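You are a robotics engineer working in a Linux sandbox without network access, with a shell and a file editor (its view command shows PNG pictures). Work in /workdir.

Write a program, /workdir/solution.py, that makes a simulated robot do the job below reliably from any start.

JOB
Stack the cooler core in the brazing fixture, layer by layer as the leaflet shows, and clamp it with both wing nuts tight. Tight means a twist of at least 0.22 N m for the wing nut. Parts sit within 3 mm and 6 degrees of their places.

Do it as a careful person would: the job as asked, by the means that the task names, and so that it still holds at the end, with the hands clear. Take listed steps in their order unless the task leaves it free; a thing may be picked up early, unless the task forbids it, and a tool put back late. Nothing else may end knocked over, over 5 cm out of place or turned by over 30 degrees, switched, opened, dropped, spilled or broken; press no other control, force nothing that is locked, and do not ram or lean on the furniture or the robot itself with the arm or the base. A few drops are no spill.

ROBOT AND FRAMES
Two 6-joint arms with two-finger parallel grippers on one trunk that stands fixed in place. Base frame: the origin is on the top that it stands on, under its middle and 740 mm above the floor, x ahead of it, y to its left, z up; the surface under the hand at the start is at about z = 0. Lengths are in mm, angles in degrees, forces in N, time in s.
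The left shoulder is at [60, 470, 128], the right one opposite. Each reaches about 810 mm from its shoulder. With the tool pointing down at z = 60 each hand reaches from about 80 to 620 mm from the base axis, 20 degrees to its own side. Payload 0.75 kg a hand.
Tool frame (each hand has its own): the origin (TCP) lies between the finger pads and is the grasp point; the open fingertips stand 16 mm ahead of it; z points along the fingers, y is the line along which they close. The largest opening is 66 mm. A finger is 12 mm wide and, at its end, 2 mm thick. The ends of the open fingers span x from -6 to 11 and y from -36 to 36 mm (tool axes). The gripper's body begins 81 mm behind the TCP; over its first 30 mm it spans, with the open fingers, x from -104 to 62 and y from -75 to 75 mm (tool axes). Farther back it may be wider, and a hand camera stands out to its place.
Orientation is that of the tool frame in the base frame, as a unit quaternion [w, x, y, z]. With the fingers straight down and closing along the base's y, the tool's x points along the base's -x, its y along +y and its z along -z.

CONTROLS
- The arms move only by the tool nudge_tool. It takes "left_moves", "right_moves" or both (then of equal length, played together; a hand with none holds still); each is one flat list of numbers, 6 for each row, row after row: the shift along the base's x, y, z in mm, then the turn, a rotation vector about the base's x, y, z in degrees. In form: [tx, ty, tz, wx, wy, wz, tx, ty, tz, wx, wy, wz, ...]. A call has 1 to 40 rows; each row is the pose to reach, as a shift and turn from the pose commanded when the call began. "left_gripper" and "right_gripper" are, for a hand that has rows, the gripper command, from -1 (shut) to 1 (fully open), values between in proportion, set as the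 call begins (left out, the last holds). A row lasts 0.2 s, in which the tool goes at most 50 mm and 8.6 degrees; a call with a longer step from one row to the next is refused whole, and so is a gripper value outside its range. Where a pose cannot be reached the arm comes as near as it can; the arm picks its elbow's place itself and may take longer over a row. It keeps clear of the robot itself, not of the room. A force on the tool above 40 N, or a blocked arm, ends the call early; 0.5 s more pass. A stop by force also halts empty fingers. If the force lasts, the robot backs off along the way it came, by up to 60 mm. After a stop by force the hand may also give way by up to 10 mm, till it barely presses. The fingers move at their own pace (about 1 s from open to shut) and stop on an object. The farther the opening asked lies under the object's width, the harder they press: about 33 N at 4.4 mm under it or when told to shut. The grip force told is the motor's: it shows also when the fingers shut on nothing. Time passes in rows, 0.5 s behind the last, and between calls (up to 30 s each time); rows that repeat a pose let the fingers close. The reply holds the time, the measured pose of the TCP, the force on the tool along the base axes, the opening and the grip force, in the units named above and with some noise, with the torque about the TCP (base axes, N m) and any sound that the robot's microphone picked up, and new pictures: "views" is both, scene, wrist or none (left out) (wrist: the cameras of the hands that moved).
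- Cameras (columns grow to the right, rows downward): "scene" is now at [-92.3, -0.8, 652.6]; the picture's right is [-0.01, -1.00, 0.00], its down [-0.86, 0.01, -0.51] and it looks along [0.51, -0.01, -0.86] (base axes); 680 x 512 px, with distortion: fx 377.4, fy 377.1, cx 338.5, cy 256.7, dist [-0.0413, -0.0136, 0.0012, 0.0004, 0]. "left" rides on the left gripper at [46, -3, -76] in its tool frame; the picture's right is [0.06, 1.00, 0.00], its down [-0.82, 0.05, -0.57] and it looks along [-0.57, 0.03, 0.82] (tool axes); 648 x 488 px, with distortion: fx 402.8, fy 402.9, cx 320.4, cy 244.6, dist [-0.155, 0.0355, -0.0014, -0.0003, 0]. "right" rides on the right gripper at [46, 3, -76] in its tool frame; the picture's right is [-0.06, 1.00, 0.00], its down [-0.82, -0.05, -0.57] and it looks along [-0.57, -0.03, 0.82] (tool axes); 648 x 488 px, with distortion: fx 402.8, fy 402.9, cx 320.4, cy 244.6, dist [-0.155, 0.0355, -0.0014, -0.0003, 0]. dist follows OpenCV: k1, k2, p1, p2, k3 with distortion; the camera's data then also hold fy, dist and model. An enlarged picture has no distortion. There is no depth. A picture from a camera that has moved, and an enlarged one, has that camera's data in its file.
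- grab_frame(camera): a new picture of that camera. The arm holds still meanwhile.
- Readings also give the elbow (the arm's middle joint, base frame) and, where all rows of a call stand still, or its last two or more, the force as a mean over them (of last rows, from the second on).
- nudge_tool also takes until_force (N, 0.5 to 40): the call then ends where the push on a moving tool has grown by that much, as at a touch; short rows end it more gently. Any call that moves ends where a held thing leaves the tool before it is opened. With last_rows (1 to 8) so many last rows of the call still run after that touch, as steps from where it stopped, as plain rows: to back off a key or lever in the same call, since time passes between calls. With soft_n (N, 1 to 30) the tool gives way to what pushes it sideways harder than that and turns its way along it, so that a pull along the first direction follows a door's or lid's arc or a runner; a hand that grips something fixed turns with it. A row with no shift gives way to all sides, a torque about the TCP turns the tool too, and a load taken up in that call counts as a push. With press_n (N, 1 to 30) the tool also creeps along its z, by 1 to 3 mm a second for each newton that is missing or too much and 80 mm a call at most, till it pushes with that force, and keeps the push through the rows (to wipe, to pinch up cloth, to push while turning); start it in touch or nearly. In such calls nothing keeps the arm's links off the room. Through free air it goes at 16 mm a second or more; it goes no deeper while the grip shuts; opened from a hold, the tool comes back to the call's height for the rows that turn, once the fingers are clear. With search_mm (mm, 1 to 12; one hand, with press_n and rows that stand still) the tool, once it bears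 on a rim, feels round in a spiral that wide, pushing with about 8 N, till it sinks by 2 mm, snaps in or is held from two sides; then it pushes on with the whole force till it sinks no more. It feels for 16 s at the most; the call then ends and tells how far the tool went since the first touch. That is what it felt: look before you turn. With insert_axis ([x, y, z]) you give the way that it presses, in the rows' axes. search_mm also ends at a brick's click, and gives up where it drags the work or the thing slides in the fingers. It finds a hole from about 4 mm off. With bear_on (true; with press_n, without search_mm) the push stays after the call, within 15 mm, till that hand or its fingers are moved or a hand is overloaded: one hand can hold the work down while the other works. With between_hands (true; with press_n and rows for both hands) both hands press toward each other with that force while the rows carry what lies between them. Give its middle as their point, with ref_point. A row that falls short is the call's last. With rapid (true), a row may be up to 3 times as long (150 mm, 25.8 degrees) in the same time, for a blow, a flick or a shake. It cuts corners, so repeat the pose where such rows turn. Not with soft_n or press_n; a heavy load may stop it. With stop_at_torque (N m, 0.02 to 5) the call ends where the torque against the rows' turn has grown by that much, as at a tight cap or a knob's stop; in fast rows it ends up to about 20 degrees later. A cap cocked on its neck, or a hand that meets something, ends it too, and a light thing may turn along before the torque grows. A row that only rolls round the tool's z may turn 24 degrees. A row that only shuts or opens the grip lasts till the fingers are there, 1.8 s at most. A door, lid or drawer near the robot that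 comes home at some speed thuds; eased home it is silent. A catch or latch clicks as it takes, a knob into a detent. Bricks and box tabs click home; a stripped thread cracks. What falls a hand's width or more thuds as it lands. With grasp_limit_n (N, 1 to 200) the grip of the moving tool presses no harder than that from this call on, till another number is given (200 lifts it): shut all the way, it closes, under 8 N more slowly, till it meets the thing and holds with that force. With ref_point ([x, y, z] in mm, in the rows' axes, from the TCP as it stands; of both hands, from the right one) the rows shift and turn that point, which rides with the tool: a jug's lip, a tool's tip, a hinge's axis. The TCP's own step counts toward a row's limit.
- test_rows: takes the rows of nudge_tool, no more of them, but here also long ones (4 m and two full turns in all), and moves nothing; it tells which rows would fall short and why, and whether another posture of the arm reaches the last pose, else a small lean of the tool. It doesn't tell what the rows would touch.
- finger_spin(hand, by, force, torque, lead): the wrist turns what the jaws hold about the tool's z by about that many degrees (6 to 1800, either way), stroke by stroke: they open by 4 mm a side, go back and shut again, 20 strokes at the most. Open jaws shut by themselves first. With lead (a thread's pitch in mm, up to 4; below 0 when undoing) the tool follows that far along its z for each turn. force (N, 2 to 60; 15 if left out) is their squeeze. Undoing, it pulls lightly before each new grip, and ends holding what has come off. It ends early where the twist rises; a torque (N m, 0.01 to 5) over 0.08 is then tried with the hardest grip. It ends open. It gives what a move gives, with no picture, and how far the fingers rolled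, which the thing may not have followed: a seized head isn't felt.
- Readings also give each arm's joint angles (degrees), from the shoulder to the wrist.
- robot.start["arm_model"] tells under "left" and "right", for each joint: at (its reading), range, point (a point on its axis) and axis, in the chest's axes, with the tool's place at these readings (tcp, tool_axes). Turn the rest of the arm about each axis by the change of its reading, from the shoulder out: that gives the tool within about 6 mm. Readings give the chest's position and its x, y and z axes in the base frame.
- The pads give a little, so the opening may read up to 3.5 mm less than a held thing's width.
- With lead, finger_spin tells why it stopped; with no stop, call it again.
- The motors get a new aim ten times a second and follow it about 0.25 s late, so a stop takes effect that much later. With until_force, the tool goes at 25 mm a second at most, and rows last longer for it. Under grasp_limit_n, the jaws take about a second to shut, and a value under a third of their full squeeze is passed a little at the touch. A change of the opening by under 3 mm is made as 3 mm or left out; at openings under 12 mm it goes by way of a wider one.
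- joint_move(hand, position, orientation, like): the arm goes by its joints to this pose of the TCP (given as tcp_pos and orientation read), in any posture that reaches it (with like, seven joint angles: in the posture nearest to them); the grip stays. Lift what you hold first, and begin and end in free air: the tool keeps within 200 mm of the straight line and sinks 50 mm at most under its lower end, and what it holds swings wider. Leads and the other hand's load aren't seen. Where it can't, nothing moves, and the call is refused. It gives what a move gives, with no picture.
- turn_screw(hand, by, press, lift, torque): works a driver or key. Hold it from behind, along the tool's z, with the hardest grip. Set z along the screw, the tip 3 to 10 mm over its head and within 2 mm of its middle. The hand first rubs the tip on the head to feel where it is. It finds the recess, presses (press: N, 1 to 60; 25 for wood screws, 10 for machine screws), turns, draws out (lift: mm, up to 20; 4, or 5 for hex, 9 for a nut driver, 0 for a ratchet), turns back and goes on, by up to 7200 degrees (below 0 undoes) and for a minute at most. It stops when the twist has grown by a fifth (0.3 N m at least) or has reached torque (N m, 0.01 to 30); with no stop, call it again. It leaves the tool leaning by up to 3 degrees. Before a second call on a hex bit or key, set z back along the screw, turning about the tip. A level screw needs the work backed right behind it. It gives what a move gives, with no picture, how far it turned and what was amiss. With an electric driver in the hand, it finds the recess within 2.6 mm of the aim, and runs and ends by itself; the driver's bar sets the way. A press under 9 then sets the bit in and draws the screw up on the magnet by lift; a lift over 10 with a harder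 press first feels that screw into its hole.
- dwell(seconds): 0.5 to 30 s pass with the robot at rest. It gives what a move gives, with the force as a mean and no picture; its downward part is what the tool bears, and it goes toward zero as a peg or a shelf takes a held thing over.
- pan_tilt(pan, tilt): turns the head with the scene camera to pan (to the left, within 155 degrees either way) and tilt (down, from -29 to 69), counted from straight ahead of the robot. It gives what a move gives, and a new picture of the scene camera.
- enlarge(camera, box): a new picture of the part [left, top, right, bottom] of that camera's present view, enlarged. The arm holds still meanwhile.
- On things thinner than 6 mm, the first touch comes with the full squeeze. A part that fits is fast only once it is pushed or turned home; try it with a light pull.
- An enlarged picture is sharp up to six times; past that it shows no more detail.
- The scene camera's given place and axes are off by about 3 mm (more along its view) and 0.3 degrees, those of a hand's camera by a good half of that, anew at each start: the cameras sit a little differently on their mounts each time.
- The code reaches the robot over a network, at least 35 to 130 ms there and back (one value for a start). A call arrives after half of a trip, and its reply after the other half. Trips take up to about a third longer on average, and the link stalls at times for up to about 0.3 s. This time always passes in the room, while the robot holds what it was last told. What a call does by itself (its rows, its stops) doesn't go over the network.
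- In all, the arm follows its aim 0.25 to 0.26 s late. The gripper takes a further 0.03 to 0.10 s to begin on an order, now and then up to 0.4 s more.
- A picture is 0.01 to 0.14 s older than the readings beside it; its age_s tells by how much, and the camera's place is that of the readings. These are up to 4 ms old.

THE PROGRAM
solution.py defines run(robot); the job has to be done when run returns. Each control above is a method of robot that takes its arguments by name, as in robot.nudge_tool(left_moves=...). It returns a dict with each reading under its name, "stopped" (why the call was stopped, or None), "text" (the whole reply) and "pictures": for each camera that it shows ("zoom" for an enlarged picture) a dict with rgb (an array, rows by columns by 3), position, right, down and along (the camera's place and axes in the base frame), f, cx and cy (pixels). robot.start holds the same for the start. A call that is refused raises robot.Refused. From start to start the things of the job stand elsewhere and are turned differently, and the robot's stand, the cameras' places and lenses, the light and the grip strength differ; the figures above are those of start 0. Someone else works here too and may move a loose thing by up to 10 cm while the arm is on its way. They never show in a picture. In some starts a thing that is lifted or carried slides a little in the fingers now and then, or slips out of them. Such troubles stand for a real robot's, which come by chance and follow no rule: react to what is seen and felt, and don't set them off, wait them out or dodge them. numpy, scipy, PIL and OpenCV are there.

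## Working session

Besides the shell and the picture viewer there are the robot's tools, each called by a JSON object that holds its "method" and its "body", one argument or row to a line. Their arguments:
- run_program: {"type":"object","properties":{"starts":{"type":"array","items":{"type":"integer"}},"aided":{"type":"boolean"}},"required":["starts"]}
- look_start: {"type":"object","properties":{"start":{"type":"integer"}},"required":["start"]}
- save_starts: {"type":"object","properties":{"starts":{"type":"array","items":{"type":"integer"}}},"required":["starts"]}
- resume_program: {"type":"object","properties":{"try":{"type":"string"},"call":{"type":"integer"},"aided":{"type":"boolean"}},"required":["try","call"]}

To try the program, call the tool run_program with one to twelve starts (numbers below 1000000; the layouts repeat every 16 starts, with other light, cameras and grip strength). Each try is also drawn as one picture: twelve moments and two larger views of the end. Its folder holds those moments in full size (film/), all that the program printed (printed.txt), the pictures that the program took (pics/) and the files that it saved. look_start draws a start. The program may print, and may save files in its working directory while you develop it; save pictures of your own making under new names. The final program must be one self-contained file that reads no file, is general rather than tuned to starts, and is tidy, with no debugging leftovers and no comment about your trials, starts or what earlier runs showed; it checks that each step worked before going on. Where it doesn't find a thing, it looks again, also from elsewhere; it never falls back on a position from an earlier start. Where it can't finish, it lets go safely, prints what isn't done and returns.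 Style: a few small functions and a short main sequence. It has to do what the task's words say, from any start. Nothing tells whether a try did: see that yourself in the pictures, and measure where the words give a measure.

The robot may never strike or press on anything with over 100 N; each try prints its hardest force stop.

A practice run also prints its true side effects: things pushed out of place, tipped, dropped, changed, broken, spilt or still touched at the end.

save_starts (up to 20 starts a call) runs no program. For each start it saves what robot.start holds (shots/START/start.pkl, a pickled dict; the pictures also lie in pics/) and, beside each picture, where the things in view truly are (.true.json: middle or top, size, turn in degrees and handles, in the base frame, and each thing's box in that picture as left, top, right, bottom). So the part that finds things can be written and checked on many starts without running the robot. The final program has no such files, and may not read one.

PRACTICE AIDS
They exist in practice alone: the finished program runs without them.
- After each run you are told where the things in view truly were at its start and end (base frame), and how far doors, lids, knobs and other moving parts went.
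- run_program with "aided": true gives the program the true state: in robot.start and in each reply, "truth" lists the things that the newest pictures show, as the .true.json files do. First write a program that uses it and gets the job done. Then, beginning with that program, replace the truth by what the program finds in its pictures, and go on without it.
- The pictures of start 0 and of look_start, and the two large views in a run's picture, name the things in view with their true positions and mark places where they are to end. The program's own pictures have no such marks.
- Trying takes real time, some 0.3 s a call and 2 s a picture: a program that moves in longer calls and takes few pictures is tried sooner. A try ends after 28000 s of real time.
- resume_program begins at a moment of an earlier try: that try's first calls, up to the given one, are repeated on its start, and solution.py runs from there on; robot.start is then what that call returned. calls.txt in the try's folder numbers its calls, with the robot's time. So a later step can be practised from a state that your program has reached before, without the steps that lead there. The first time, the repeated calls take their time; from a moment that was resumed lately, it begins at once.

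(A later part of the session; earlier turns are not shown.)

```bash
cd /workdir/dev; cat build.py ed.py dbg.py x3.py x5.py m.py
```

```text
import glob,sys
src=''.join(open(f).read() for f in sorted(glob.glob('/workdir/src/*.py')))
open('/workdir/dev/sol.py','w').write(src)
if len(sys.argv)>1:
    extra=''.join('\n\n'+open('/workdir/dev/'+n+'.py').read() for n in sys.argv[1:] if n!='final')
    open('/workdir/solution.py','w').write(src.rstrip()+'\n'+extra)
print(src.count('\n'),'lines')
def sub(fn,a,b):
    import glob
    fn=glob.glob('/workdir/src/%s*.py'%fn)[0] if not fn.endswith('.py') else fn
    s=open(fn).read(); assert s.count(a)==1,(fn,a,s.count(a)); open(fn,'w').write(s.replace(a,b))
import pickle as _pk, time as _tm, traceback as _tb, sys as _sys
np.set_printoptions(precision=1,suppress=True,linewidth=200)
_LOG=[]; _N=[0]; _B=[None]; _OUT=[]
def _p(*a):
    _OUT.append(' '.join(map(str,a)))
    with open('trace.txt','a') as f: f.write(_OUT[-1]+'\n')
def _strip(r):
    r=dict(r)
    if 'pictures' in r: r['pictures']={c:{k:(cv2.imencode('.jpg',v,[1,97,cv2.IMWRITE_JPEG_SAMPLING_FACTOR,cv2.IMWRITE_JPEG_SAMPLING_FACTOR_444])[1] if k=='rgb' else v) for k,v in p.items()} for c,p in r['pictures'].items()}
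    return r
class _Rec:
    def __init__(s,robot): s.r=robot; s.start=robot.start; s.Refused=robot.Refused; _LOG.append(('start',{},_strip(robot.start),{}))
    def __getattr__(s,n):
        def f(**k):
            try: r=getattr(s.r,n)(**k)
            except s.Refused as e: _LOG.append((n,k,{'refused':str(e)},{})); _p('REFUSED',n,e); raise
            _LOG.append((n,k,_strip(r),{}))
            extra=[l for l in r.get('text','').split('\n') if l and 'joints allow' not in l and not l.startswith(('time','left_','right_','chest','head pan','pictures','Pictures')) and n not in('enlarge','grab_frame','pan_tilt')]
            if r.get('stopped') or extra: _p('  @%d'%(len(_LOG)-1),n,'stopped:',r.get('stopped'),'|'.join(extra)[:300])
            return r
        return f
def _draw(view,scene,x,spacing=6):
    im=view.image.copy(); im=np.clip(255*(im/255)**.7,0,255); im[view.open==0]*=(1,.8,.8); im=im.astype(np.uint8)
    p,n,_,o=expected_edges(view,scene,x,spacing)
    if len(p):
        e,c=view.nearest_edges(p,n,2)
        for u,ee,cc in zip(p,e,c): cv2.circle(im,tuple(np.round(u*16).astype(int)),11,(0,255,0) if abs(ee)<1.2 and cc>.4 else (255,0,0),-1,cv2.LINE_AA,4)
    return im
_fit0=Fit.__init__
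def _fit(self,shots,prior,*a,**k):
    _fit0(self,shots,prior,*a,**k)
    f=_sys._getframe(1); who=f.f_code.co_name
    if who in('sharpen','level'): return
    if who=='locate': who=f.f_back.f_code.co_name+('/head' if shots[0][0].size[0]>660 else '/hand')+' '+f.f_locals['thing'].kind
    _N[0]+=1
    _p('  fit %d @%d %s q %.2f/%d s %.2f x'%(_N[0],len(_LOG)-1,who,self.quality(),len(self.owner),self.support([0,1])),self.x)
    cv2.imwrite('fit%03d.jpg'%_N[0],np.hstack([cv2.resize(_draw(v,s,self.x),(648,488)) for v,s in shots])[:,:,::-1],[1,85])
Fit.__init__=_fit
def _traced(owner,name,before=None,after=None):
    fn=globals()[name] if owner is None else getattr(owner,name)
    def g(*a,**k):
        if before: before(*a,**k)
        r=fn(*a,**k)
        if after: after(r,*a,**k)
        return r
    if owner is None: globals()[name]=g
    else: setattr(owner,name,g)
def _at(): return '@%d t%.0f'%(len(_LOG)-1,[l[2]['time'] for l in _LOG if 'time' in l[2]][-1])
def _save(b,tag):
    D=dict(things=[dict(t.__dict__) for t in b.things],arms=[{k:(b.things.index(v) if k=='held' and v is not None else v) for k,v in a.__dict__.items() if k not in('robot','chain','reply')} for a in b.arms],
      rest={k:v for k,v in b.__dict__.items() if k not in('things','arms','head','fixture','unknown','room','robot')},unknown=b.unknown.astype(np.uint8),room=np.minimum(b.room,255).astype(np.uint8),corr=b.head.correction,whole={k:v for k,v in b.head.whole.__dict__.items() if k not in('image','open')},start=_LOG[0][2])
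    import zlib; open('state_%s_%d.z'%(tag,len(_LOG)-1),'wb').write(zlib.compress(_pk.dumps(D),1))
def _restore(robot,D):
    from types import SimpleNamespace as NS
    b=Bench.__new__(Bench); b.__dict__.update(D['rest']); b.robot=robot; b.things=[]
    for d in D['things']: t=Thing(d['kind'],d['pose']); t.__dict__.update(d); b.things.append(t)
    b.fixture=[t for t in b.things if t.kind=='fixture'][0]; b.unknown=D['unknown'].astype(np.float32); b.room=D['room'].astype(np.float32); b.arms=[]
    for d in D['arms']:
        a=Arm.__new__(Arm); a.__dict__.update(d); a.robot=robot; a.chain=Chain(D['start']['arm_model'][a.hand],D['start']['chest position']); a.held=None if a.held is None else b.things[a.held]; b.arms.append(a)
    b.head=Head.__new__(Head); b.head.robot=robot; b.head.correction=D['corr']; b.head.whole=View.__new__(View); b.head.whole.__dict__.update(D['whole']); _B[0]=b
    return b
def _tip(arm,goal): return row_between(goal@frame(TIP),arm.pose@frame(TIP))
_traced(Bench,'survey',lambda b,*a:_B.__setitem__(0,b),lambda r,b,*a:_p('survey',_at(),'missing',missing(b.things)))
_traced(None,'stack_part',lambda b,kind,*a,**k:(_p('==',kind,_at()),_save(b,kind.replace(' ',''))))
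_traced(None,'take',lambda b,arm,t,h:_p(' take',arm.hand,t.kind,t.pose[:3,3],'yaw %.0f hold'%yaw_of(t.pose),(h.pose@frame(TIP))[:3,3],'lean %.0f'%np.degrees(np.arccos(-h.pose[2,2])),_at()),lambda r,b,arm,t,h:_p(' took gap',arm.gap,'force',arm.reply[arm.hand+'_grasp_force'],_at()))
_traced(None,'look_at',None,lambda r,b,arm,t,h:_p('  top %.1f'%(r.pose[2,3]+r.size[2])))
_traced(None,'lower',None,lambda r,arm,goal,*a,**k:_p('  lower z%.0f'%(goal@frame(TIP))[2,3],_tip(arm,goal),'@%d'%(len(_LOG)-1)))
_traced(Arm,'trim',None,lambda r,arm,goal,*a,**k:_p('  trim z%.0f'%(goal@frame(TIP))[2,3],_tip(arm,goal),'@%d'%(len(_LOG)-1)))
def _tr(b): _p('TROUBLE',_at(),_sys.exc_info()[1]); _save(b,'trouble')
_traced(None,'recover',_tr)
def _wrap(fn):
    def run(robot):
        t=_tm.time()
        try: fn(_Rec(robot))
        except Exception: _p(_tb.format_exc()); print(_tb.format_exc()[-600:])
        finally:
            _pk.dump(_LOG,open('log.pkl','wb')); print('calls',len(_LOG),'real %.0f s'%(_tm.time()-t))
            if _B[0] is not None: _save(_B[0],'end')
    return run
def _load(f):
    import zlib,glob
    return _pk.loads(zlib.decompress(open(glob.glob('/workdir/runs/'+f)[0],'rb').read()))
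def _exp(robot):
    bench=Bench(robot)
    try: stack_core(bench)
    finally:
        for arm in bench.arms:
            if arm.held is None: arm.park()
run=_wrap(_exp)
def _exp(robot):
    bench=_restore(robot,_load('016_start7/state_end_*.z'))
    for a in bench.arms: a.read(robot.start)
    for t in bench.stack(): print(t.kind,step_between(bench.fixture.pose,t.pose))
    goal=bench.fixture.pose@flat(-STUD_X,0,STUD_TOP,90)
    arm,entry=fetch(bench,'wing nut',goal,8)
    line_up(bench,arm,raised(entry,6))
    print('spin',arm.joints,step_between(entry,arm.pose@arm.grip),(inverse(arm.grip))[:3,3])
    _save(bench,'nut')
run=_wrap(_exp)
import sys,glob
from u import *
d=sorted(glob.glob('/workdir/runs/%s*'%sys.argv[1]))[0]
ims=[]
for a in sys.argv[2:]:
    if a[0]=='p':
        f=glob.glob(d+'/pics/%03d_*.png'%int(a[1:]))[0]; im=cv2.imread(f); ims.append(cv2.resize(np.clip(255*(im/255)**.7,0,255).astype(np.uint8),(648,488)))
    else: ims.append(cv2.imread(d+'/fit%03d.jpg'%int(a)))
mont(ims,min(len(ims),2 if len(ims)<5 else 3),rgb=False,scale=1 if len(ims)<5 else .75)
```

```bash
cd /workdir; ls runs; ls runs/017_start7; cat runs/017_start7/trace.txt | tail -40
```

```text
002_start0
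003_start0
004_start0
004_start1
004_start2
004_start3
004_start4
004_start5
004_start6
004_start7
005_start10
005_start11
005_start12
005_start13
005_start14
005_start15
005_start8
005_start9
006_start0
007_start0
008_start16
008_start21
009_start3
010_start3
010_start4
011_start0
011_start7
012_start0
012_start7
013_start7
014_start7
015_start7
016_start0
016_start7
017_start7
calls.txt
film
film.png
fit001.jpg
fit002.jpg
log.pkl
pics
printed.txt
solution.py
state_end_17.z
trace.txt
 take right wing nut [ 561.2 -356.1    0. ] yaw 136 hold [-4.1  0.   4. ] lean 0 @0 t1241
  fit 1 @3 take_bearings q 0.82/166 s 0.78 x [-0.1 -0.1 -0.1  0.  -0.  -0. ]
  lower z34 [ 0.4 -0.1  1.9  0.1 -0.3 -0.3] @4
  fit 2 @5 look_at/hand wing nut q 0.91/104 s 0.84 x [ 0.7  0.  -0.2 -0.  -0.   0.8]
  top 19.8
  lower z4 [-0.5  0.1  0.7  0.1 -0.2 -0.3] @7
  trim z4 [-0.5  0.1  0.7  0.1 -0.2 -0.3] @7
 took gap 38.5 force 25.8 @10 t1264
  lower z35 [ 0.5  1.2  2.2  0.3 -0.  -0.3] @13
Traceback (most recent call last):
  File "solution.py", line 1386, in run
    try: fn(_Rec(robot))
         ~~^^^^^^^^^^^^^
  File "solution.py", line 1402, in _exp
    arm,entry=fetch(bench,'wing nut',goal,8)
              ~~~~~^^^^^^^^^^^^^^^^^^^^^^^^^
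  File "solution.py", line 1215, in fetch
    set_down(bench, arm, end)
    ~~~~~~~~^^^^^^^^^^^^^^^^^
  File "solution.py", line 1190, in set_down
    lower(arm, goal)
    ~~~~~^^^^^^^^^^^
  File "solution.py", line 1355, in g
    r=fn(*a,**k)
  File "solution.py", line 1094, in lower
    raise Trouble(f'the {arm.hand} hand met something {short:.0f} mm too early')
<run_path>.Trouble: the right hand met something 2 mm too early
```

```bash
cd /workdir; cat runs/016_start7/trace.txt | cut -c1-170 | head -150
```

```text
  fit 1 @3 find_mount q 0.77/161 s 0.68 x [-1.   0.3  1.  -0.  -0.  -0. ]
  fit 2 @6 find_mount q 0.88/163 s 0.77 x [ 1.3  1.1 -1.1 -0.  -0.   0. ]
survey @13 t16 missing []
  fit 3 @14 check_fixture/head fixture q 0.84/663 s 0.77 x [-0.1  0.   0.   0.   0.   0.1]
  fit 4 @17 take_bearings q 0.89/535 s 0.86 x [ 1.7  0.2 -1.2  2.2  1.5 -0.4]
  fit 5 @20 take_bearings q 0.86/344 s 0.85 x [-0.3  0.9 -0.1 -0.1 -0.1  0.1]
  fit 6 @23 take_bearings q 0.88/510 s 0.86 x [-0.2  0.   0.1 -0.1  0.  -0. ]
  fit 7 @25 take_bearings q 0.90/415 s 0.81 x [ 0.1 -0.1 -0.   0.   0.  -0.1]
  fit 8 @27 take_bearings q 0.98/503 s 0.98 x [ 0.4  0.4  0.4 -0.1 -0.  -0. ]
  fit 9 @30 take_bearings q 0.82/377 s 0.80 x [-0.   0.7  0.2 -0.1  0.   0. ]
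  fit 10 @36 take_bearings q 0.98/511 s 0.97 x [ 1.3  2.7  2.8  0.2 -1.2 -0.3]
  fit 11 @39 take_bearings q 0.98/105 s 0.96 x [-0.8  0.5  0.3 -0.1 -0.1 -0. ]
  fit 12 @42 take_bearings q 0.94/469 s 0.87 x [ 1.6 -0.5  1.3 -0.  -0.   0.1]
  fit 13 @44 take_bearings q 0.81/236 s 0.60 x [ 0.1 -0.1  0.1  0.1  0.  -0. ]
  fit 14 @47 take_bearings q 0.88/24 s 0.82 x [-0.1 -0.  -0.   0.  -0.   0. ]
  fit 15 @53 take_bearings q 0.98/474 s 0.98 x [-0.2  0.1  0.3  0.  -0.1 -0. ]
  lower z39 [-0.5 -0.4  0.6  0.1  0.   0.1] @54
  fit 16 @55 look_at/hand thin sheet q 1.00/135 s 0.99 x [ 1.   3.1  2.5  0.  -0.   0.3]
  top 16.0
  fit 17 @58 take_bearings q 0.84/246 s 0.75 x [-0.1 -1.  -0.2  0.1  0.   0. ]
  lower z39 [-0.2  0.4  1.6  0.2 -0.   0.2] @59
  fit 18 @60 look_at/hand thin sheet q 1.00/136 s 0.99 x [ 1.5  1.4  3.4  0.  -0.1  0.2]
  top 16.9
  fit 19 @63 take_bearings q 0.98/384 s 0.97 x [-0.  -0.2  0.1  0.  -0.  -0. ]
  lower z40 [-0.9  0.1  0.6 -0.1  0.1  0.1] @64
  fit 20 @65 look_at/hand thick plate q 1.00/128 s 0.99 x [-1.1 -1.8 -2.7  0.  -0.   0.2]
  top 14.3
  fit 21 @68 take_bearings q 0.96/512 s 0.95 x [-0.4  0.1  0.3  0.  -0.  -0. ]
  lower z40 [-1.3  0.4  0.3 -0.1 -0.   0.1] @69
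  fit 22 @70 look_at/hand thick plate q 1.00/128 s 0.99 x [-0.9 -2.1 -3.2  0.  -0.   0.1]
  top 13.8
== thick plate @71 t151
 take right thick plate [ 437. -129.   12.] yaw 97 hold [-10.    0.    0.2] lean 25 @71 t151
  fit 23 @73 take_bearings q 0.90/467 s 0.89 x [ 0.2 -0.2  0.2  0.  -0.   0.1]
  lower z42 [-0.3  1.9 -0.2  0.3  0.   0.1] @74
  fit 24 @75 look_at/hand thick plate q 1.00/146 s 0.99 x [ 0.6 -0.  -0.9  0.  -0.1 -0.1]
  top 16.1
  lower z11 [-0.7  0.2 -2.  -0.   0.1  0. ] @77
  trim z11 [-0.7  0.2 -2.  -0.   0.1  0. ] @77
 took gap 53.5 force 25.4 @80 t193
  fit 25 @84 check_grip/hand thick plate q 1.00/121 s 0.00 x [ 0.  -0.1 -0.2  0.  -0.2  0.1]
TROUBLE @84 t206 the thick plate does not show between the fingers
  lower z40 [-1.2 -0.2  1.7 -0.1  0.2  0.2] @88
  lower z10 [ 0.3  0.2  0.1 -0.1  0.   0. ] @89
survey @101 t238 missing []
== thick plate @101 t238
 take right thick plate [ 437.2 -128.8   12. ] yaw 97 hold [-10.    0.    0.2] lean 25 @101 t238
  fit 26 @104 take_bearings q 0.84/457 s 0.75 x [ 0.  -0.   0.1  0.  -0.1  0. ]
  lower z42 [ 0.1  0.3  0.5  0.2 -0.   0.2] @105
  fit 27 @106 look_at/hand thick plate q 1.00/145 s 0.99 x [-0.4  0.2 -1.   0.  -0.1 -0.1]
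  top 16.0
  lower z11 [-0.6 -0.3  1.3 -0.   0.   0.1] @108
  trim z11 [-0.6 -0.3  1.3 -0.   0.   0.1] @108
 took gap 53.5 force 25.7 @111 t287
  fit 28 @115 check_grip/hand thick plate q 1.00/128 s 0.97 x [ 0.4 -0.1  0.1  0.  -0.1 -0. ]
  trim z100 [-0.   0.3  0.3  0.2 -0.2 -0. ] @118
  fit 29 @119 check_grip/hand thick plate q 1.00/127 s 0.96 x [ 0.2 -0.   0.   0.  -0.  -0. ]
  fit 30 @120 check_aim/head thick plate q 1.00/128 s 1.00 x [-0.9 -0.  -0.   0.1  0.  -0.1]
  trim z100 [-0.1  0.1 -0.  -0.  -0.3 -0.1] @121
  lower z16 [ 0.  -0.2  1.7  0.  -0.   0.1] @123
  lower z15 [0.1 0.1 1.2 0.  0.  0.1] @124
  fit 31 @128 stack_part/head thick plate q 0.95/196 s 0.93 x [ 0.3  0.4 -0.1 -0.4 -0.1 -0.1]
== short bar @128 t321
 take left short bar [547.9 211.8   0. ] yaw -179 hold [0.  0.  1.5] lean 0 @128 t321
  fit 32 @135 take_bearings q 0.84/563 s 0.79 x [ 0.3  0.  -0.2 -0.   0.1  0. ]
  lower z32 [-0.9 -1.2 -1.2 -0.1  0.1 -0.3] @136
  fit 33 @137 look_at/hand short bar q 0.63/91 s 0.63 x [-0.2 -0.5 -0.3  0.  -0.   0.1]
  top 9.7
  lower z1 [ 0.1 -0.6  0.9 -0.1 -0.1  0.1] @139
  trim z1 [ 0.1 -0.6  0.9 -0.1 -0.1  0.1] @139
 took gap 52.9 force 25.8 @142 t356
  fit 34 @145 check_grip/hand short bar q 0.89/84 s 0.03 x [ 0.6  0.  -0.6 -0.1 -1.2  0.2]
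  trim z102 [ 0.2 -0.   1.5 -0.  -0.   0.1] @149
  fit 35 @150 check_grip/hand short bar q 0.89/83 s 0.01 x [ 0.2  0.  -0.3 -0.1 -0.4  0.1]
  fit 36 @150 check_aim/hand fixture q 0.82/139 s 0.80 x [-0.4 -0.2  0.   0.  -0.  -0. ]
  trim z102 [ 0.4 -0.1 -0.8 -0.1  0.2  0.2] @152
  lower z24 [ 0.8  0.3  1.1  0.   0.  -0. ] @153
  trim z24 [ 0.8  0.3  1.1  0.   0.  -0. ] @153
  lower z21 [ 0.8 -1.6  0.3 -0.2 -0.1 -0. ] @154
  fit 37 @158 stack_part/head short bar q 0.93/77 s 0.92 x [ 0.9  0.6  0.1 -0.1 -0.1  0.1]
== wide fin @158 t386
 take left wide fin [159.8 265.1   0. ] yaw 177 hold [0.  0.  1.5] lean 0 @158 t386
  fit 38 @161 take_bearings q 0.00/0 s 0.00 x [0. 0. 0. 0. 0. 0.]
  lower z32 [ 0.1  0.2  0.6 -0.1 -0.2  0.1] @162
  fit 39 @163 look_at/hand wide fin q 0.79/114 s 0.72 x [-6.2  1.4  1.4  0.  -0.  -0. ]
  lower z33 [ 0.   0.3  0.4 -0.1 -0.2  0.1] @164
  fit 40 @165 look_at/hand wide fin q 0.84/117 s 0.80 x [-0.4 -0.2  0.4  0.  -0.   0. ]
  top 11.9
  lower z3 [-0.2  0.   0.8 -0.2 -0.1 -0.1] @167
  trim z3 [-0.2  0.   0.8 -0.2 -0.1 -0.1] @167
 took gap 53.5 force 10.2 @170 t408
  fit 41 @173 check_grip/hand wide fin q 0.58/130 s 0.49 x [ 1.5 -0.1 -0.  -0.  -0.4  0.1]
  trim z101 [-0.3 -0.2  0.1 -0.1  0.1 -0.1] @174
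  fit 42 @175 check_grip/hand wide fin q 0.76/127 s 0.64 x [-1.2  0.  -0.3 -0.   0.8  0.1]
  fit 43 @176 check_aim/head wide fin q 0.69/176 s 0.64 x [-1.5 -0.3  0.   0.1 -0.3  0. ]
  trim z101 [ 0.  -0.3 -0.1 -0.4 -0.2  0.1] @178
  fit 44 @179 check_grip/hand wide fin q 0.67/130 s 0.56 x [ 2.9  0.4  0.3  0.  -0.4  0.1]
  fit 45 @180 check_aim/head wide fin q 0.70/177 s 0.68 x [ 3.  -0.2 -0.5  0.1  0.6 -0. ]
  trim z102 [ 0.3  0.1  1.1  0.  -0.1  0.1] @182
  fit 46 @183 check_grip/hand wide fin q 0.77/130 s 0.64 x [-1.   0.1 -0.  -0.1  0.4 -0.2]
  fit 47 @184 check_aim/head wide fin q 0.68/177 s 0.52 x [ 1.9 -0.  -0.5  0.1  0.2  0. ]
  trim z102 [-0.1 -0.3  0.7  0.8 -0.  -0. ] @185
  lower z23 [-0.   0.3  0.2 -0.   0.1 -0.2] @186
  trim z23 [-0.   0.3  0.2 -0.   0.1 -0.2] @186
  lower z22 [ 0.1  1.3  1.   0.   0.2 -0.2] @187
  fit 48 @191 stack_part/head wide fin q 0.86/175 s 0.79 x [-0.   0.3  0.1  0.3  0.  -0. ]
== short bar @191 t439
 take left short bar [429.8  -1.7   0. ] yaw 88 hold [0.  0.  1.9] lean 5 @191 t439
  fit 49 @195 take_bearings q 0.86/694 s 0.80 x [-0.3  0.   0.1 -0.   0.   0. ]
  lower z32 [-0.9 -0.3  0.7 -0.  -0.1 -0.2] @196
  fit 50 @197 look_at/hand short bar q 0.71/89 s 0.51 x [-0.5  0.  -0.3 -0.   0.  -0.5]
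  top 9.7
  lower z2 [-0.4  0.8 -0.7  0.3  0.1 -0.1] @199
  trim z2 [-0.4  0.8 -0.7  0.3  0.1 -0.1] @199
 took gap 52.9 force 25.5 @202 t464
  fit 51 @204 check_grip/hand short bar q 0.85/83 s 0.01 x [-1.  -0.  -0.6 -0.1  0.8  0.1]
  trim z100 [ 0.8 -1.1  0.7 -0.6 -0.2  0.3] @209
  fit 52 @210 check_grip/hand short bar q 0.92/84 s 0.00 x [ 0.3  0.  -1.2 -0.   0.3  0. ]
  fit 53 @210 check_aim/hand fixture q 0.90/135 s 0.86 x [ 0.8  0.3  0.2 -0.   0.  -0.1]
  trim z102 [-0.1 -0.1 -0.1 -1.  -0.1 -0.2] @212
  lower z34 [-0.   0.8 -0.   0.2  0.  -0.1] @213
  trim z34 [-0.   0.8 -0.   0.2  0.  -0.1] @213
  lower z33 [ 0.  -0.8  0.4 -0.  -0.2 -0.1] @214
  lower z20 [-0.  -0.4  0.5 -0.1  0.   0.1] @215
  fit 54 @219 stack_part/head short bar q 0.98/83 s 0.97 x [ 0.6  0.3 -0.  -0.2 -0.1 -0.1]
== thin sheet @219 t495
 take right thin sheet [ 268.  -148.9   12. ] yaw 97 hold [ 0.   0.  -2.6] lean 5 @219 t495
  fit 55 @225 take_bearings q 0.95/671 s 0.92 x [ 0.3 -0.4  0.2  0.   0.   0. ]
  lower z39 [0.1 0.5 0.3 0.2 0.  0.1] @226
  fit 56 @227 look_at/hand thin sheet q 1.00/132 s 0.99 x [ 0.4 -0.1  0.4  0.  -0.1 -0. ]
  top 13.9
  lower z10 [ 0.  -1.2 -0.1 -0.2  0.  -0.1] @229
  trim z10 [ 0.  -0.9 -0.  -0.2  0.  -0.1] @230
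 took gap 53.5 force 10.0 @233 t524
  fit 57 @237 check_grip/hand thin sheet q 0.99/149 s 0.99 x [ 0.3 -0.1 -0.1  0.  -0.2 -0.2]
  trim z96 [-0.4 -0.  -0.8 -0.1  0.   0. ] @239
  fit 58 @240 check_grip/hand thin sheet q 1.00/149 s 0.99 x [ 0.4  0.  -0.   0.   0.2  0. ]
  fit 59 @241 check_aim/head thin sheet q 0.94/166 s 0.92 x [-0.3 -0.  -0.  -0.3  0.  -0. ]
  trim z96 [ 0.1 -0.2 -3.5  0.1  0.1  0. ] @245
  lower z28 [-0.1 -0.1  0.6 -0.   0.1  0. ] @247
  lower z28 [-0.  -0.1  1.   0.1 -0.   0. ] @248
  fit 60 @252 stack_part/head thin sheet q 0.85/207 s 0.50 x [-0.3  0.7 -0.1 -1.2  0.1  0.1]
== long bar @252 t561
 take left long bar [446.5 318.7   0. ] yaw 92 hold [0.  0.  4.5] lean 0 @252 t561
  fit 61 @258 take_bearings q 0.93/150 s 0.91 x [-0.   0.2 -0.  -0.  -0.  -0. ]
  lower z34 [ 0.8 -0.7  1.2 -0.1 -0.1 -0.3] @259
  fit 62 @260 look_at/hand long bar q 0.69/105 s 0.62 x [-0.6 -0.2 -0.2  0.   0.   0.1]
  top 9.8
  lower z4 [-0.3  0.4 -1.7 -0.   0.1 -0.3] @262
  trim z4 [-0.3  0.4 -1.7 -0.   0.1 -0.3] @262
```

View /workdir/runs/017_start7/film.png

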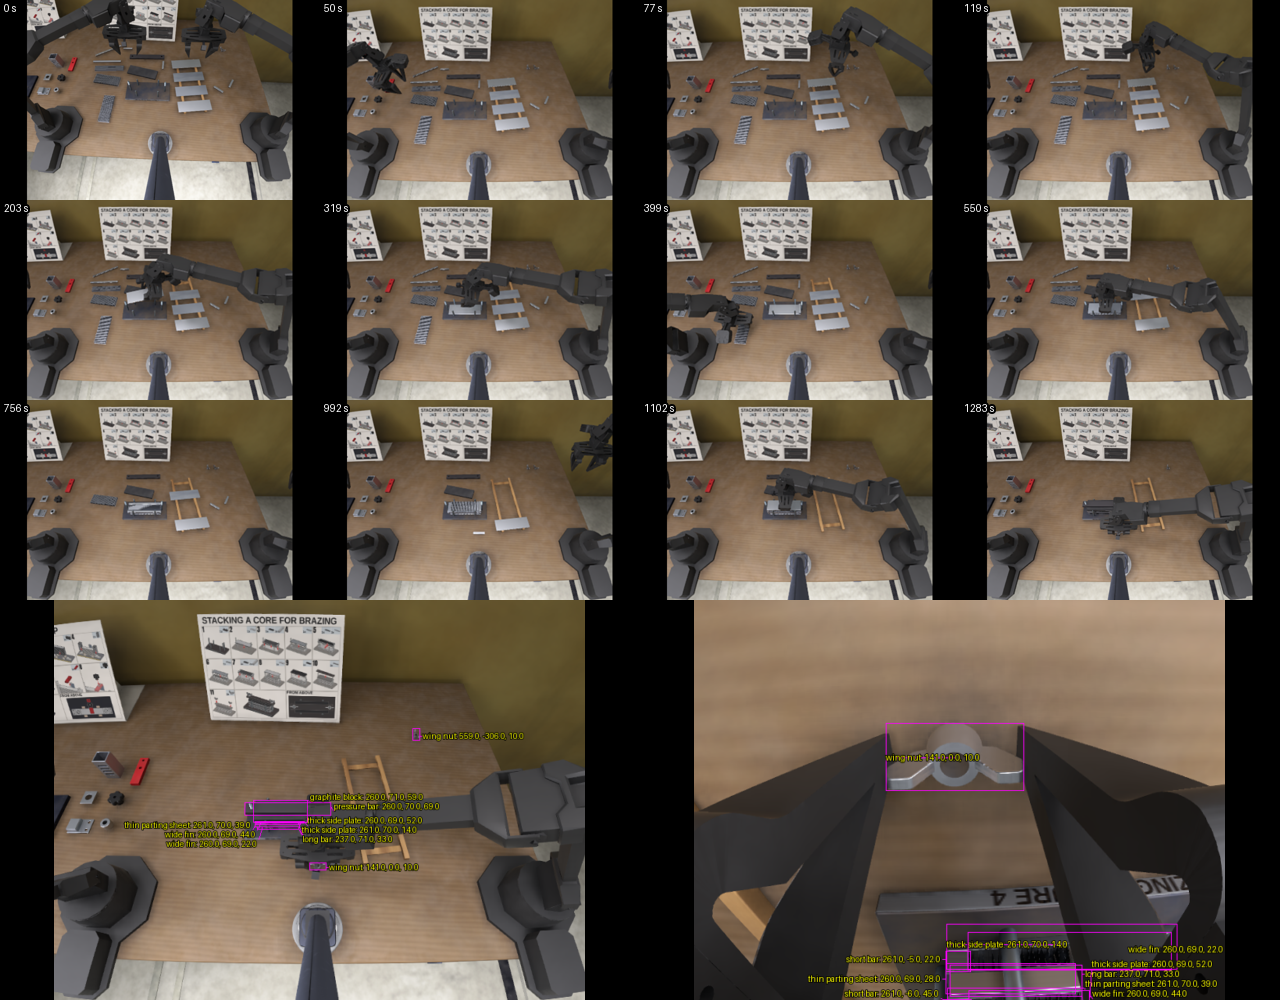

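```bash
cd /workdir; cat runs/016_start7/trace.txt | cut -c1-150 | sed -n 150,400p; cat dev/e11.py
```

```text
  trim z4 [-0.3  0.4 -1.7 -0.   0.1 -0.3] @262
 took gap 8.8 force 26.2 @265 t590
  fit 63 @269 check_grip/hand long bar q 0.93/109 s 0.94 x [ 0.4  0.   0.2  0.   0.5 -0.1]
  trim z101 [ 0.3 -0.3  0.2  0.1  0.  -0.3] @270
  fit 64 @271 check_grip/hand long bar q 0.97/111 s 0.94 x [ 0.4 -0.   0.1  0.   0.3 -0. ]
  fit 65 @272 check_aim/head long bar q 0.95/117 s 0.94 x [-0.9 -0.1 -0.6  0.1 -0.7 -0. ]
  trim z102 [ 0.4  0.3 -0.3 -0.3 -0.1 -0.1] @274
  lower z35 [-0.7  0.6 -0.7  0.1  0.1 -0.1] @275
  trim z35 [-0.7  0.6 -0.7  0.1  0.1 -0.1] @275
  lower z32 [-0.6  0.3 -0.4  0.1  0.1  0.2] @276
  fit 66 @280 stack_part/head long bar q 0.79/197 s 0.78 x [-0.5 -0.3 -0.   0.3 -0.   0.1]
== narrow fin @280 t619
 take left narrow fin [400.5 296.7   0. ] yaw 92 hold [0.  0.  4.5] lean 0 @280 t619
  fit 67 @284 take_bearings q 0.97/65 s 0.96 x [ 0. -0.  0.  0.  0.  0.]
  lower z34 [ 0.2 -0.4  0.2  0.   0.1  0.1] @285
  fit 68 @286 look_at/hand narrow fin q 0.64/113 s 0.61 x [ 0.4 -0.6 -0.1  0.   0.   0.8]
  top 9.9
  lower z4 [-0.7  0.1 -0.4  0.1  0.1  0.2] @288
  trim z4 [-0.7  0.1 -0.4  0.1  0.1  0.2] @288
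 took gap 32.0 force 9.7 @291 t644
  fit 69 @295 check_grip/hand narrow fin q 0.70/136 s 0.68 x [-1.  -1.  -0.8  0.  -0.8 -0.5]
  trim z104 [-0.1 -0.3 -0.8 -0.   0.  -0.2] @297
  fit 70 @298 check_grip/hand narrow fin q 0.86/136 s 0.51 x [ 1.7 -0.1 -1.  -0.   0.4 -0.4]
  fit 71 @299 check_aim/head narrow fin q 0.60/134 s 0.58 x [-2.   0.6  0.7 -0.  -0.5 -0. ]
  trim z104 [ 0.4  0.3  0.1 -0.2  0.3  0.2] @301
  fit 72 @302 check_grip/hand narrow fin q 0.66/131 s 0.51 x [ 1.  -0.7  0.  -0.   0.4 -0. ]
  fit 73 @303 check_aim/head narrow fin q 0.83/137 s 0.77 x [-0.8 -0.2  0.2  0.3  0.1 -0.1]
  trim z104 [-0.   0.5  0.9  0.5 -0.1  0.1] @307
  lower z39 [-0.1 -0.4  1.2 -0.1 -0.  -0.1] @308
  trim z39 [-0.1 -0.4  1.2 -0.1 -0.  -0.1] @308
  lower z39 [-2.8 -1.3  1.5  0.   0.2 -0.2] @309
  fit 74 @313 stack_part/head narrow fin q 0.96/209 s 0.73 x [-0.4 -2.6 -0.3 -1.1  0.   0.6]
== long bar @313 t683
 take left long bar [529.7 326.6   0. ] yaw 120 hold [0.  0.  4.5] lean 0 @313 t683
  fit 75 @317 take_bearings q 0.96/67 s 0.91 x [ 0.1  0.   0.  -0.   0.   0. ]
  lower z34 [ 0.4  0.  -0.5 -0.1  0.1  0.1] @318
  fit 76 @319 look_at/hand long bar q 0.54/105 s 0.52 x [-0.4  0.2 -0.  -0.   0.  -0. ]
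  top 10.0
  lower z4 [ 0.5 -0.3  1.1  0.  -0.2  0. ] @321
  trim z4 [ 0.5 -0.3  1.1  0.  -0.2  0. ] @321
 took gap 8.8 force 26.3 @324 t708
  fit 77 @328 check_grip/hand long bar q 0.79/107 s 0.70 x [ 0.2 -0.  -0.4  0.   0.2  0.2]
  trim z105 [0.4 0.2 0.2 0.2 0.  0.2] @330
  fit 78 @331 check_grip/hand long bar q 0.83/107 s 0.74 x [ 0.3  0.1 -0.4 -0.  -0.  -0. ]
  fit 79 @332 check_aim/head long bar q 0.98/119 s 0.98 x [-0.3 -0.1  0.2  0.3  0.2  0. ]
  trim z105 [ 1.1 -1.1  0.4 -0.  -0.4  0. ] @336
  lower z49 [-1.4  1.2  0.4  0.   0.1 -0.1] @337
  trim z49 [-0.1 -0.2  0.5 -0.4 -0.3  0. ] @338
  lower z48 [ 0.7 -0.   1.2 -0.2 -0.2 -0.1] @339
  lower z39 [ 0.6  0.8  0.7 -0.1 -0.2 -0.1] @340
  fit 80 @344 stack_part/head long bar q 0.93/187 s 0.92 x [-1.3  0.7  0.2  0.4  0.2 -0. ]
== thin sheet @344 t747
 take right thin sheet [ 352.5 -139.1   12. ] yaw 97 hold [ 0.   0.  -2.6] lean 5 @344 t747
  fit 81 @350 take_bearings q 0.90/766 s 0.88 x [ 0.2 -0.1  0.4  0.  -0.   0. ]
  lower z39 [-1.5 -0.   1.4  0.1  0.2 -0. ] @351
  fit 82 @352 look_at/hand thin sheet q 1.00/132 s 0.99 x [ 0.2 -0.3  0.1  0.  -0.  -0. ]
  top 13.6
  lower z10 [-1.2  0.1  0.8 -0.   0.1  0. ] @354
  trim z10 [-0.5  0.2  0.9 -0.1 -0.1 -0. ] @355
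 took gap 53.5 force 10.1 @358 t778
  fit 83 @362 check_grip/hand thin sheet q 0.98/147 s 0.98 x [ 0.6 -0.1 -0.3 -0.  -0.1 -0.1]
  trim z97 [-0.   0.3  1.4  0.  -0.2 -0. ] @363
  fit 84 @364 check_grip/hand thin sheet q 1.00/147 s 0.99 x [ 0.2  0.  -0.1 -0.   0.1  0. ]
  fit 85 @365 check_aim/head thin sheet q 0.91/175 s 0.88 x [-0.2 -0.6 -0.1  0.1 -0.1  0.1]
  trim z97 [-0.1 -0.4  0.8 -0.1 -0.5  0.1] @369
  lower z40 [-0.8 -0.2  1.9  0.1 -0.2  0.1] @370
  lower z40 [-0.4  0.6 -0.2  0.2  0.1 -0.1] @373
  fit 86 @377 stack_part/head thin sheet q 1.00/194 s 1.00 x [-0.2  0.3  0.2 -0.   0.1 -0.2]
== short bar @377 t814
 take right short bar [ 323.3 -364.1    0. ] yaw 59 hold [0.  0.  1.5] lean 0 @377 t814
  fit 87 @380 take_bearings q 0.88/198 s 0.83 x [ 0.2  0.  -0.2 -0.   0.   0. ]
  lower z32 [ 0.9  0.2  3.7  0.3 -0.6  0.4] @381
  fit 88 @382 look_at/hand short bar q 0.70/86 s 0.67 x [ 0.5  0.4 -0.4  0.   0.  -0.1]
  top 9.6
  lower z1 [ 0.4 -0.1 -0.4 -0.  -0.1  0.1] @385
  trim z1 [ 0.4 -0.1 -0.4 -0.  -0.1  0.1] @385
 took gap 52.9 force 25.9 @388 t839
  fit 89 @391 check_grip/hand short bar q 0.81/80 s 0.01 x [ 0.9  0.  -0.3 -0.1 -1.4  0.2]
  trim z100 [-0.   0.1  0.9  0.3  0.2  0. ] @393
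  fit 90 @394 check_grip/hand short bar q 0.84/80 s 0.00 x [ 0.2  0.  -0.3 -0.  -0.1  0. ]
  fit 91 @394 check_aim/hand fixture q 0.91/122 s 0.88 x [-0.5 -0.1  0.1 -0.  -0.  -0. ]
  trim z101 [0.1 0.6 1.  0.4 0.1 0.1] @398
  lower z45 [-0.3  1.6  1.6  0.2 -0.2  0.1] @399
  trim z45 [ 0.2  0.6  1.2  0.  -0.3 -0.1] @400
  lower z42 [ 0.6 -0.2  0.9 -0.  -0.1 -0.1] @401
  fit 92 @405 stack_part/head short bar q 0.86/45 s 0.59 x [-0.6 -0.4 -0.1  0.  -0.  -0.3]
== wide fin @405 t872
 take left wide fin [322.3 294.6   0. ] yaw 83 hold [0.  0.  1.5] lean 0 @405 t872
  fit 93 @411 take_bearings q 0.00/0 s 0.00 x [0. 0. 0. 0. 0. 0.]
  lower z32 [-1.2  0.7  0.2  0.1  0.1 -0.3] @412
  fit 94 @413 look_at/hand wide fin q 0.88/115 s 0.84 x [-3.6 -0.7  1.3  0.  -0.  -0.8]
  top 11.3
  lower z3 [-1.1  1.4  0.1  0.1  0.  -0.3] @415
  trim z3 [-0.  -0.4 -0.  -0.4 -0.2  0. ] @416
 took gap 53.3 force 12.4 @419 t902
  fit 95 @423 check_grip/hand wide fin q 0.73/127 s 0.62 x [ 0.4 -0.  -0.6 -0.   0.6 -0.1]
  trim z101 [-0.1  0.4 -0.2  0.2 -0.  -0.1] @424
  fit 96 @425 check_grip/hand wide fin q 0.78/128 s 0.67 x [ 0.1 -0.  -0.  -0.   0.1 -0. ]
  fit 97 @426 check_aim/head wide fin q 0.71/176 s 0.50 x [ 2.2  0.1 -0.6  0.   0.3  0. ]
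  trim z101 [ 0.   0.2  0.7  0.9 -0.1 -0. ] @429
  fit 98 @430 check_grip/hand wide fin q 0.77/130 s 0.70 x [-0.3 -0.1  0.5 -0.1 -0.2 -0.1]
  fit 99 @431 check_aim/head wide fin q 0.71/178 s 0.53 x [ 0.2 -0.1 -0.4  0.2 -0.1  0.1]
  trim z101 [-0.2  0.2  1.1  0.6 -0.2 -0.2] @432
  lower z45 [-0.7  0.1  0.2 -0.1 -0.1 -0.3] @433
  trim z45 [-0.7  0.1  0.2 -0.1 -0.1 -0.3] @433
  lower z44 [ 0.1  0.7 -1.2  0.3  0.1 -0.1] @434
  fit 100 @438 stack_part/head wide fin q 0.82/159 s 0.81 x [0.5 0.1 0.3 0.2 0.  0.1]
== short bar @438 t934
 take right short bar [ 284.5 -291.     0. ] yaw 142 hold [0.  0.  1.5] lean 0 @438 t934
  fit 101 @444 take_bearings q 0.78/180 s 0.75 x [ 0.1  0.4  0.3 -0.1  0.   0. ]
  lower z31 [ 0.4  0.6  2.   0.3 -0.4  0.1] @445
  fit 102 @446 look_at/hand short bar q 0.74/87 s 0.69 x [-0.4 -0.3 -0.3  0.   0.  -0.3]
  top 9.7
  lower z1 [ 0.3 -0.8  0.1 -0.1  0.1 -0.2] @448
  trim z1 [ 0.3 -0.8  0.1 -0.1  0.1 -0.2] @448
 took gap 52.9 force 26.2 @451 t966
  lower z31 [ 1.1 -0.5  0.1 -0.1 -0.1 -0.1] @454
  lower z1 [-0.1 -0.2  0.6  0.   0.1  0.1] @455
 take left short bar [139.9  -0.2   0. ] yaw 0 hold [0.  0.  1.5] lean 0 @458 t987
  fit 103 @464 take_bearings q 0.74/696 s 0.65 x [ 0.3  0.1  0.   0.   0.  -0. ]
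  lower z32 [ 0.4  1.5 -4.3  0.6  0.   0. ] @465
  fit 104 @466 look_at/hand short bar q 0.59/93 s 0.57 x [ 0.5 -0.6 -0.4 -0.  -0.   0.1]
  top 9.6
  lower z1 [ 0.   0.1  0.2  0.1 -0.1 -0.1] @468
  trim z1 [ 0.   0.1  0.2  0.1 -0.1 -0.1] @468
 took gap 52.9 force 25.7 @471 t1019
  fit 105 @474 check_grip/hand short bar q 0.95/83 s 0.01 x [-0.   0.  -0.5  0.1 -0.2 -0.2]
  trim z101 [-0.2  0.2  0.5 -0.2 -0.   0.2] @476
  fit 106 @477 check_grip/hand short bar q 0.99/83 s 0.00 x [ 0.6  0.  -0.6  0.  -1.5  0. ]
  fit 107 @477 check_aim/hand fixture q 0.89/253 s 0.90 x [ 0.1  0.1  0.1  0.   0.  -0.2]
  trim z101 [-0.1 -0.3 -0.3 -0.5  0.5 -0. ] @480
  lower z57 [ 0.2  0.6 -0.3  0.   0.1  0. ] @481
  trim z57 [ 0.2  0.6 -0.3  0.   0.1  0. ] @481
  lower z56 [ 0.5 -2.   0.5 -0.2 -0.1 -0.1] @482
  lower z43 [ 0.3 -1.9  0.8 -0.5 -0.1 -0.2] @483
  fit 108 @487 stack_part/head short bar q 0.96/79 s 0.96 x [ 0.6  0.2 -0.  -0.1  0.  -0.3]
== thick plate @487 t1048
 take right thick plate [ 183.2 -157.6   12. ] yaw 97 hold [ 0.   0.  -1.6] lean 5 @487 t1048
  fit 109 @493 take_bearings q 0.82/450 s 0.65 x [ 0.3 -0.  -0.1  0.   0.   0. ]
  lower z40 [ 1.1  0.2 -0.1 -0.1  0.  -0.3] @494
  fit 110 @495 look_at/hand thick plate q 1.00/132 s 0.99 x [ 0.4 -0.2 -0.5  0.  -0.1 -0. ]
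  top 16.5
  lower z10 [-0.1 -1.  -0.2 -0.2  0.1 -0.2] @497
  trim z10 [ 0.5 -0.5  0.2 -0.   0.1 -0. ] @499
 took gap 53.5 force 25.3 @502 t1079
  fit 111 @506 check_grip/hand thick plate q 0.99/147 s 0.98 x [ 0.4 -0.1  0.2  0.  -0.3 -0. ]
  trim z97 [-0.6 -0.9 -1.4 -0.3  0.3  0. ] @511
  fit 112 @512 check_grip/hand thick plate q 0.97/147 s 0.96 x [ 0.1  0.   0.  -0.   0.1 -0. ]
  fit 113 @513 check_aim/head thick plate q 1.00/169 s 1.00 x [-1.1 -0.3  0.1 -0.  -0.  -0. ]
  trim z97 [-0.1 -0.  -1.4 -0.2  0.4  0. ] @513
  lower z51 [-0.2 -0.3 -0.3 -0.2  0.2 -0. ] @516
  lower z51 [ 0.1  0.8  1.4  0.2 -0.  -0.1] @517
  fit 114 @521 stack_part/head thick plate q 0.98/193 s 0.98 x [ 0.6 -0.5 -0.2 -0.7  0.1 -0. ]
== graphite block @521 t1113
 take left graphite block [377.8 108.9   0. ] yaw 77 hold [0.  0.  1.5] lean 0 @521 t1113
  fit 115 @527 take_bearings q 0.93/412 s 0.92 x [-0.1  0.4 -0.  -0.1 -0.   0. ]
  lower z32 [ 0.6 -1.3 -0.9 -0.1 -0.1  0. ] @528
  fit 116 @529 look_at/hand graphite block q 0.99/130 s 0.99 x [ 0.4  0.5 -0.7 -0.   0.1 -0.4]
  top 9.3
  lower z1 [-0.6  0.5 -0.4  0.1  0.1  0.1] @531
  trim z1 [-0.6  0.5 -0.4  0.1  0.1  0.1] @531
 took gap 53.5 force 25.6 @534 t1144
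  fit 117 @538 check_grip/hand graphite block q 0.96/144 s 0.80 x [-0.8  0.   0.8  0.   0.1  0.3]
  trim z99 [ 0.3 -0.2  0.9  0.1 -0.1  0.1] @539
  fit 118 @540 check_grip/hand graphite block q 1.00/143 s 0.99 x [-0.2  0.   0.  -0.1  0.  -0. ]
  fit 119 @541 check_aim/head graphite block q 0.99/177 s 0.99 x [-0.  -0.1 -0.  -0.1  0.1 -0. ]
  trim z99 [-0.5  0.7 -0.5  0.5  0.3  0.2] @545
  lower z59 [-0.  -0.3  1.2  0.   0.   0.1] @546
  lower z56 [-0.5  0.3  0.6 -0.2  0.   0.1] @547
  fit 120 @551 stack_part/head graphite block q 0.99/203 s 0.98 x [-0.5 -0.8 -0.1 -0.2  0.1  0.2]
== pressure bar @551 t1174
 take left pressure bar [488.   91.9   0. ] yaw 91 hold [0.  0.  1.5] lean 0 @551 t1174
  fit 121 @555 take_bearings q 0.92/214 s 0.89 x [-0.3  0.  -0.1 -0.  -0.  -0. ]
  lower z32 [-1.8  0.2 -2.3  0.1  0.4 -0.2] @556
  fit 122 @557 look_at/hand pressure bar q 0.99/149 s 0.98 x [ 0.5  0.7 -0.4 -0.   0.   0. ]
  top 9.6
  lower z1 [-1.1  0.4 -0.9  0.1  0.1 -0.1] @559
  trim z1 [ 0.1 -0.2 -0.7 -0.1 -0.2 -0.1] @560
 took gap 27.9 force 26.4 @563 t1200
  fit 123 @567 check_grip/hand pressure bar q 1.00/168 s 0.98 x [-0.2 -0.1 -0.2  0.  -0.1  0.1]
  trim z100 [-0.2  0.6  0.3  0.2  0.2  0.1] @572
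  fit 124 @573 check_grip/hand pressure bar q 0.95/166 s 0.93 x [-0.1 -0.   0.  -0.1 -0.  -0. ]
  fit 125 @574 check_aim/head pressure bar q 1.00/209 s 0.99 x [-0.4 -0.2  0.2 -0.   0.3 -0.1]
  trim z99 [-0.4 -0.4  0.5  0.1  0.1 -0.1] @575
  fit 126 @576 check_grip/hand pressure bar q 0.97/167 s 0.96 x [ 0.3  0.2 -0.1 -0.  -0.3  0.1]
  fit 127 @577 check_aim/head pressure bar q 1.00/209 s 0.99 x [-0.2 -0.   0.1 -0.   0.3 -0.1]
  trim z99 [-0.1  0.2  0.5  0.1  0.3 -0.1] @577
  lower z69 [-0.2 -0.5 -1.2  0.1  0.1 -0.1] @578
  trim z69 [-0.2 -0.5 -1.2  0.1  0.1 -0.1] @578
  lower z66 [-0.4 -0.2 -0.7 -0.1  0.1 -0.1] @579
  fit 128 @583 stack_part/head pressure bar q 0.97/246 s 0.97 x [-0.2 -0.5 -0.4  0.2 -0.1 -0.2]
from d import *
L=load(sys.argv[1]); a,b=int(sys.argv[2]),int(sys.argv[3])
for i in range(a,min(b+1,len(L))):
    n,k,r,_=L[i]
    for h in('left','right'):
        if h+'_moves' in k:
            R=np.array(k[h+'_moves']).reshape(-1,6)
            print(i,h[0],len(R),'last',R[-1],'| pos',r[h+'_tcp_pos'],'F',r[h+'_wrist_force'],'T',r[h+'_torque'],'gap',r[h+'_finger_gap'],r[h+'_grasp_force'],r['stopped'] or '')
    if n!='nudge_tool': print(i,n,k if n!='joint_move' else '')
```

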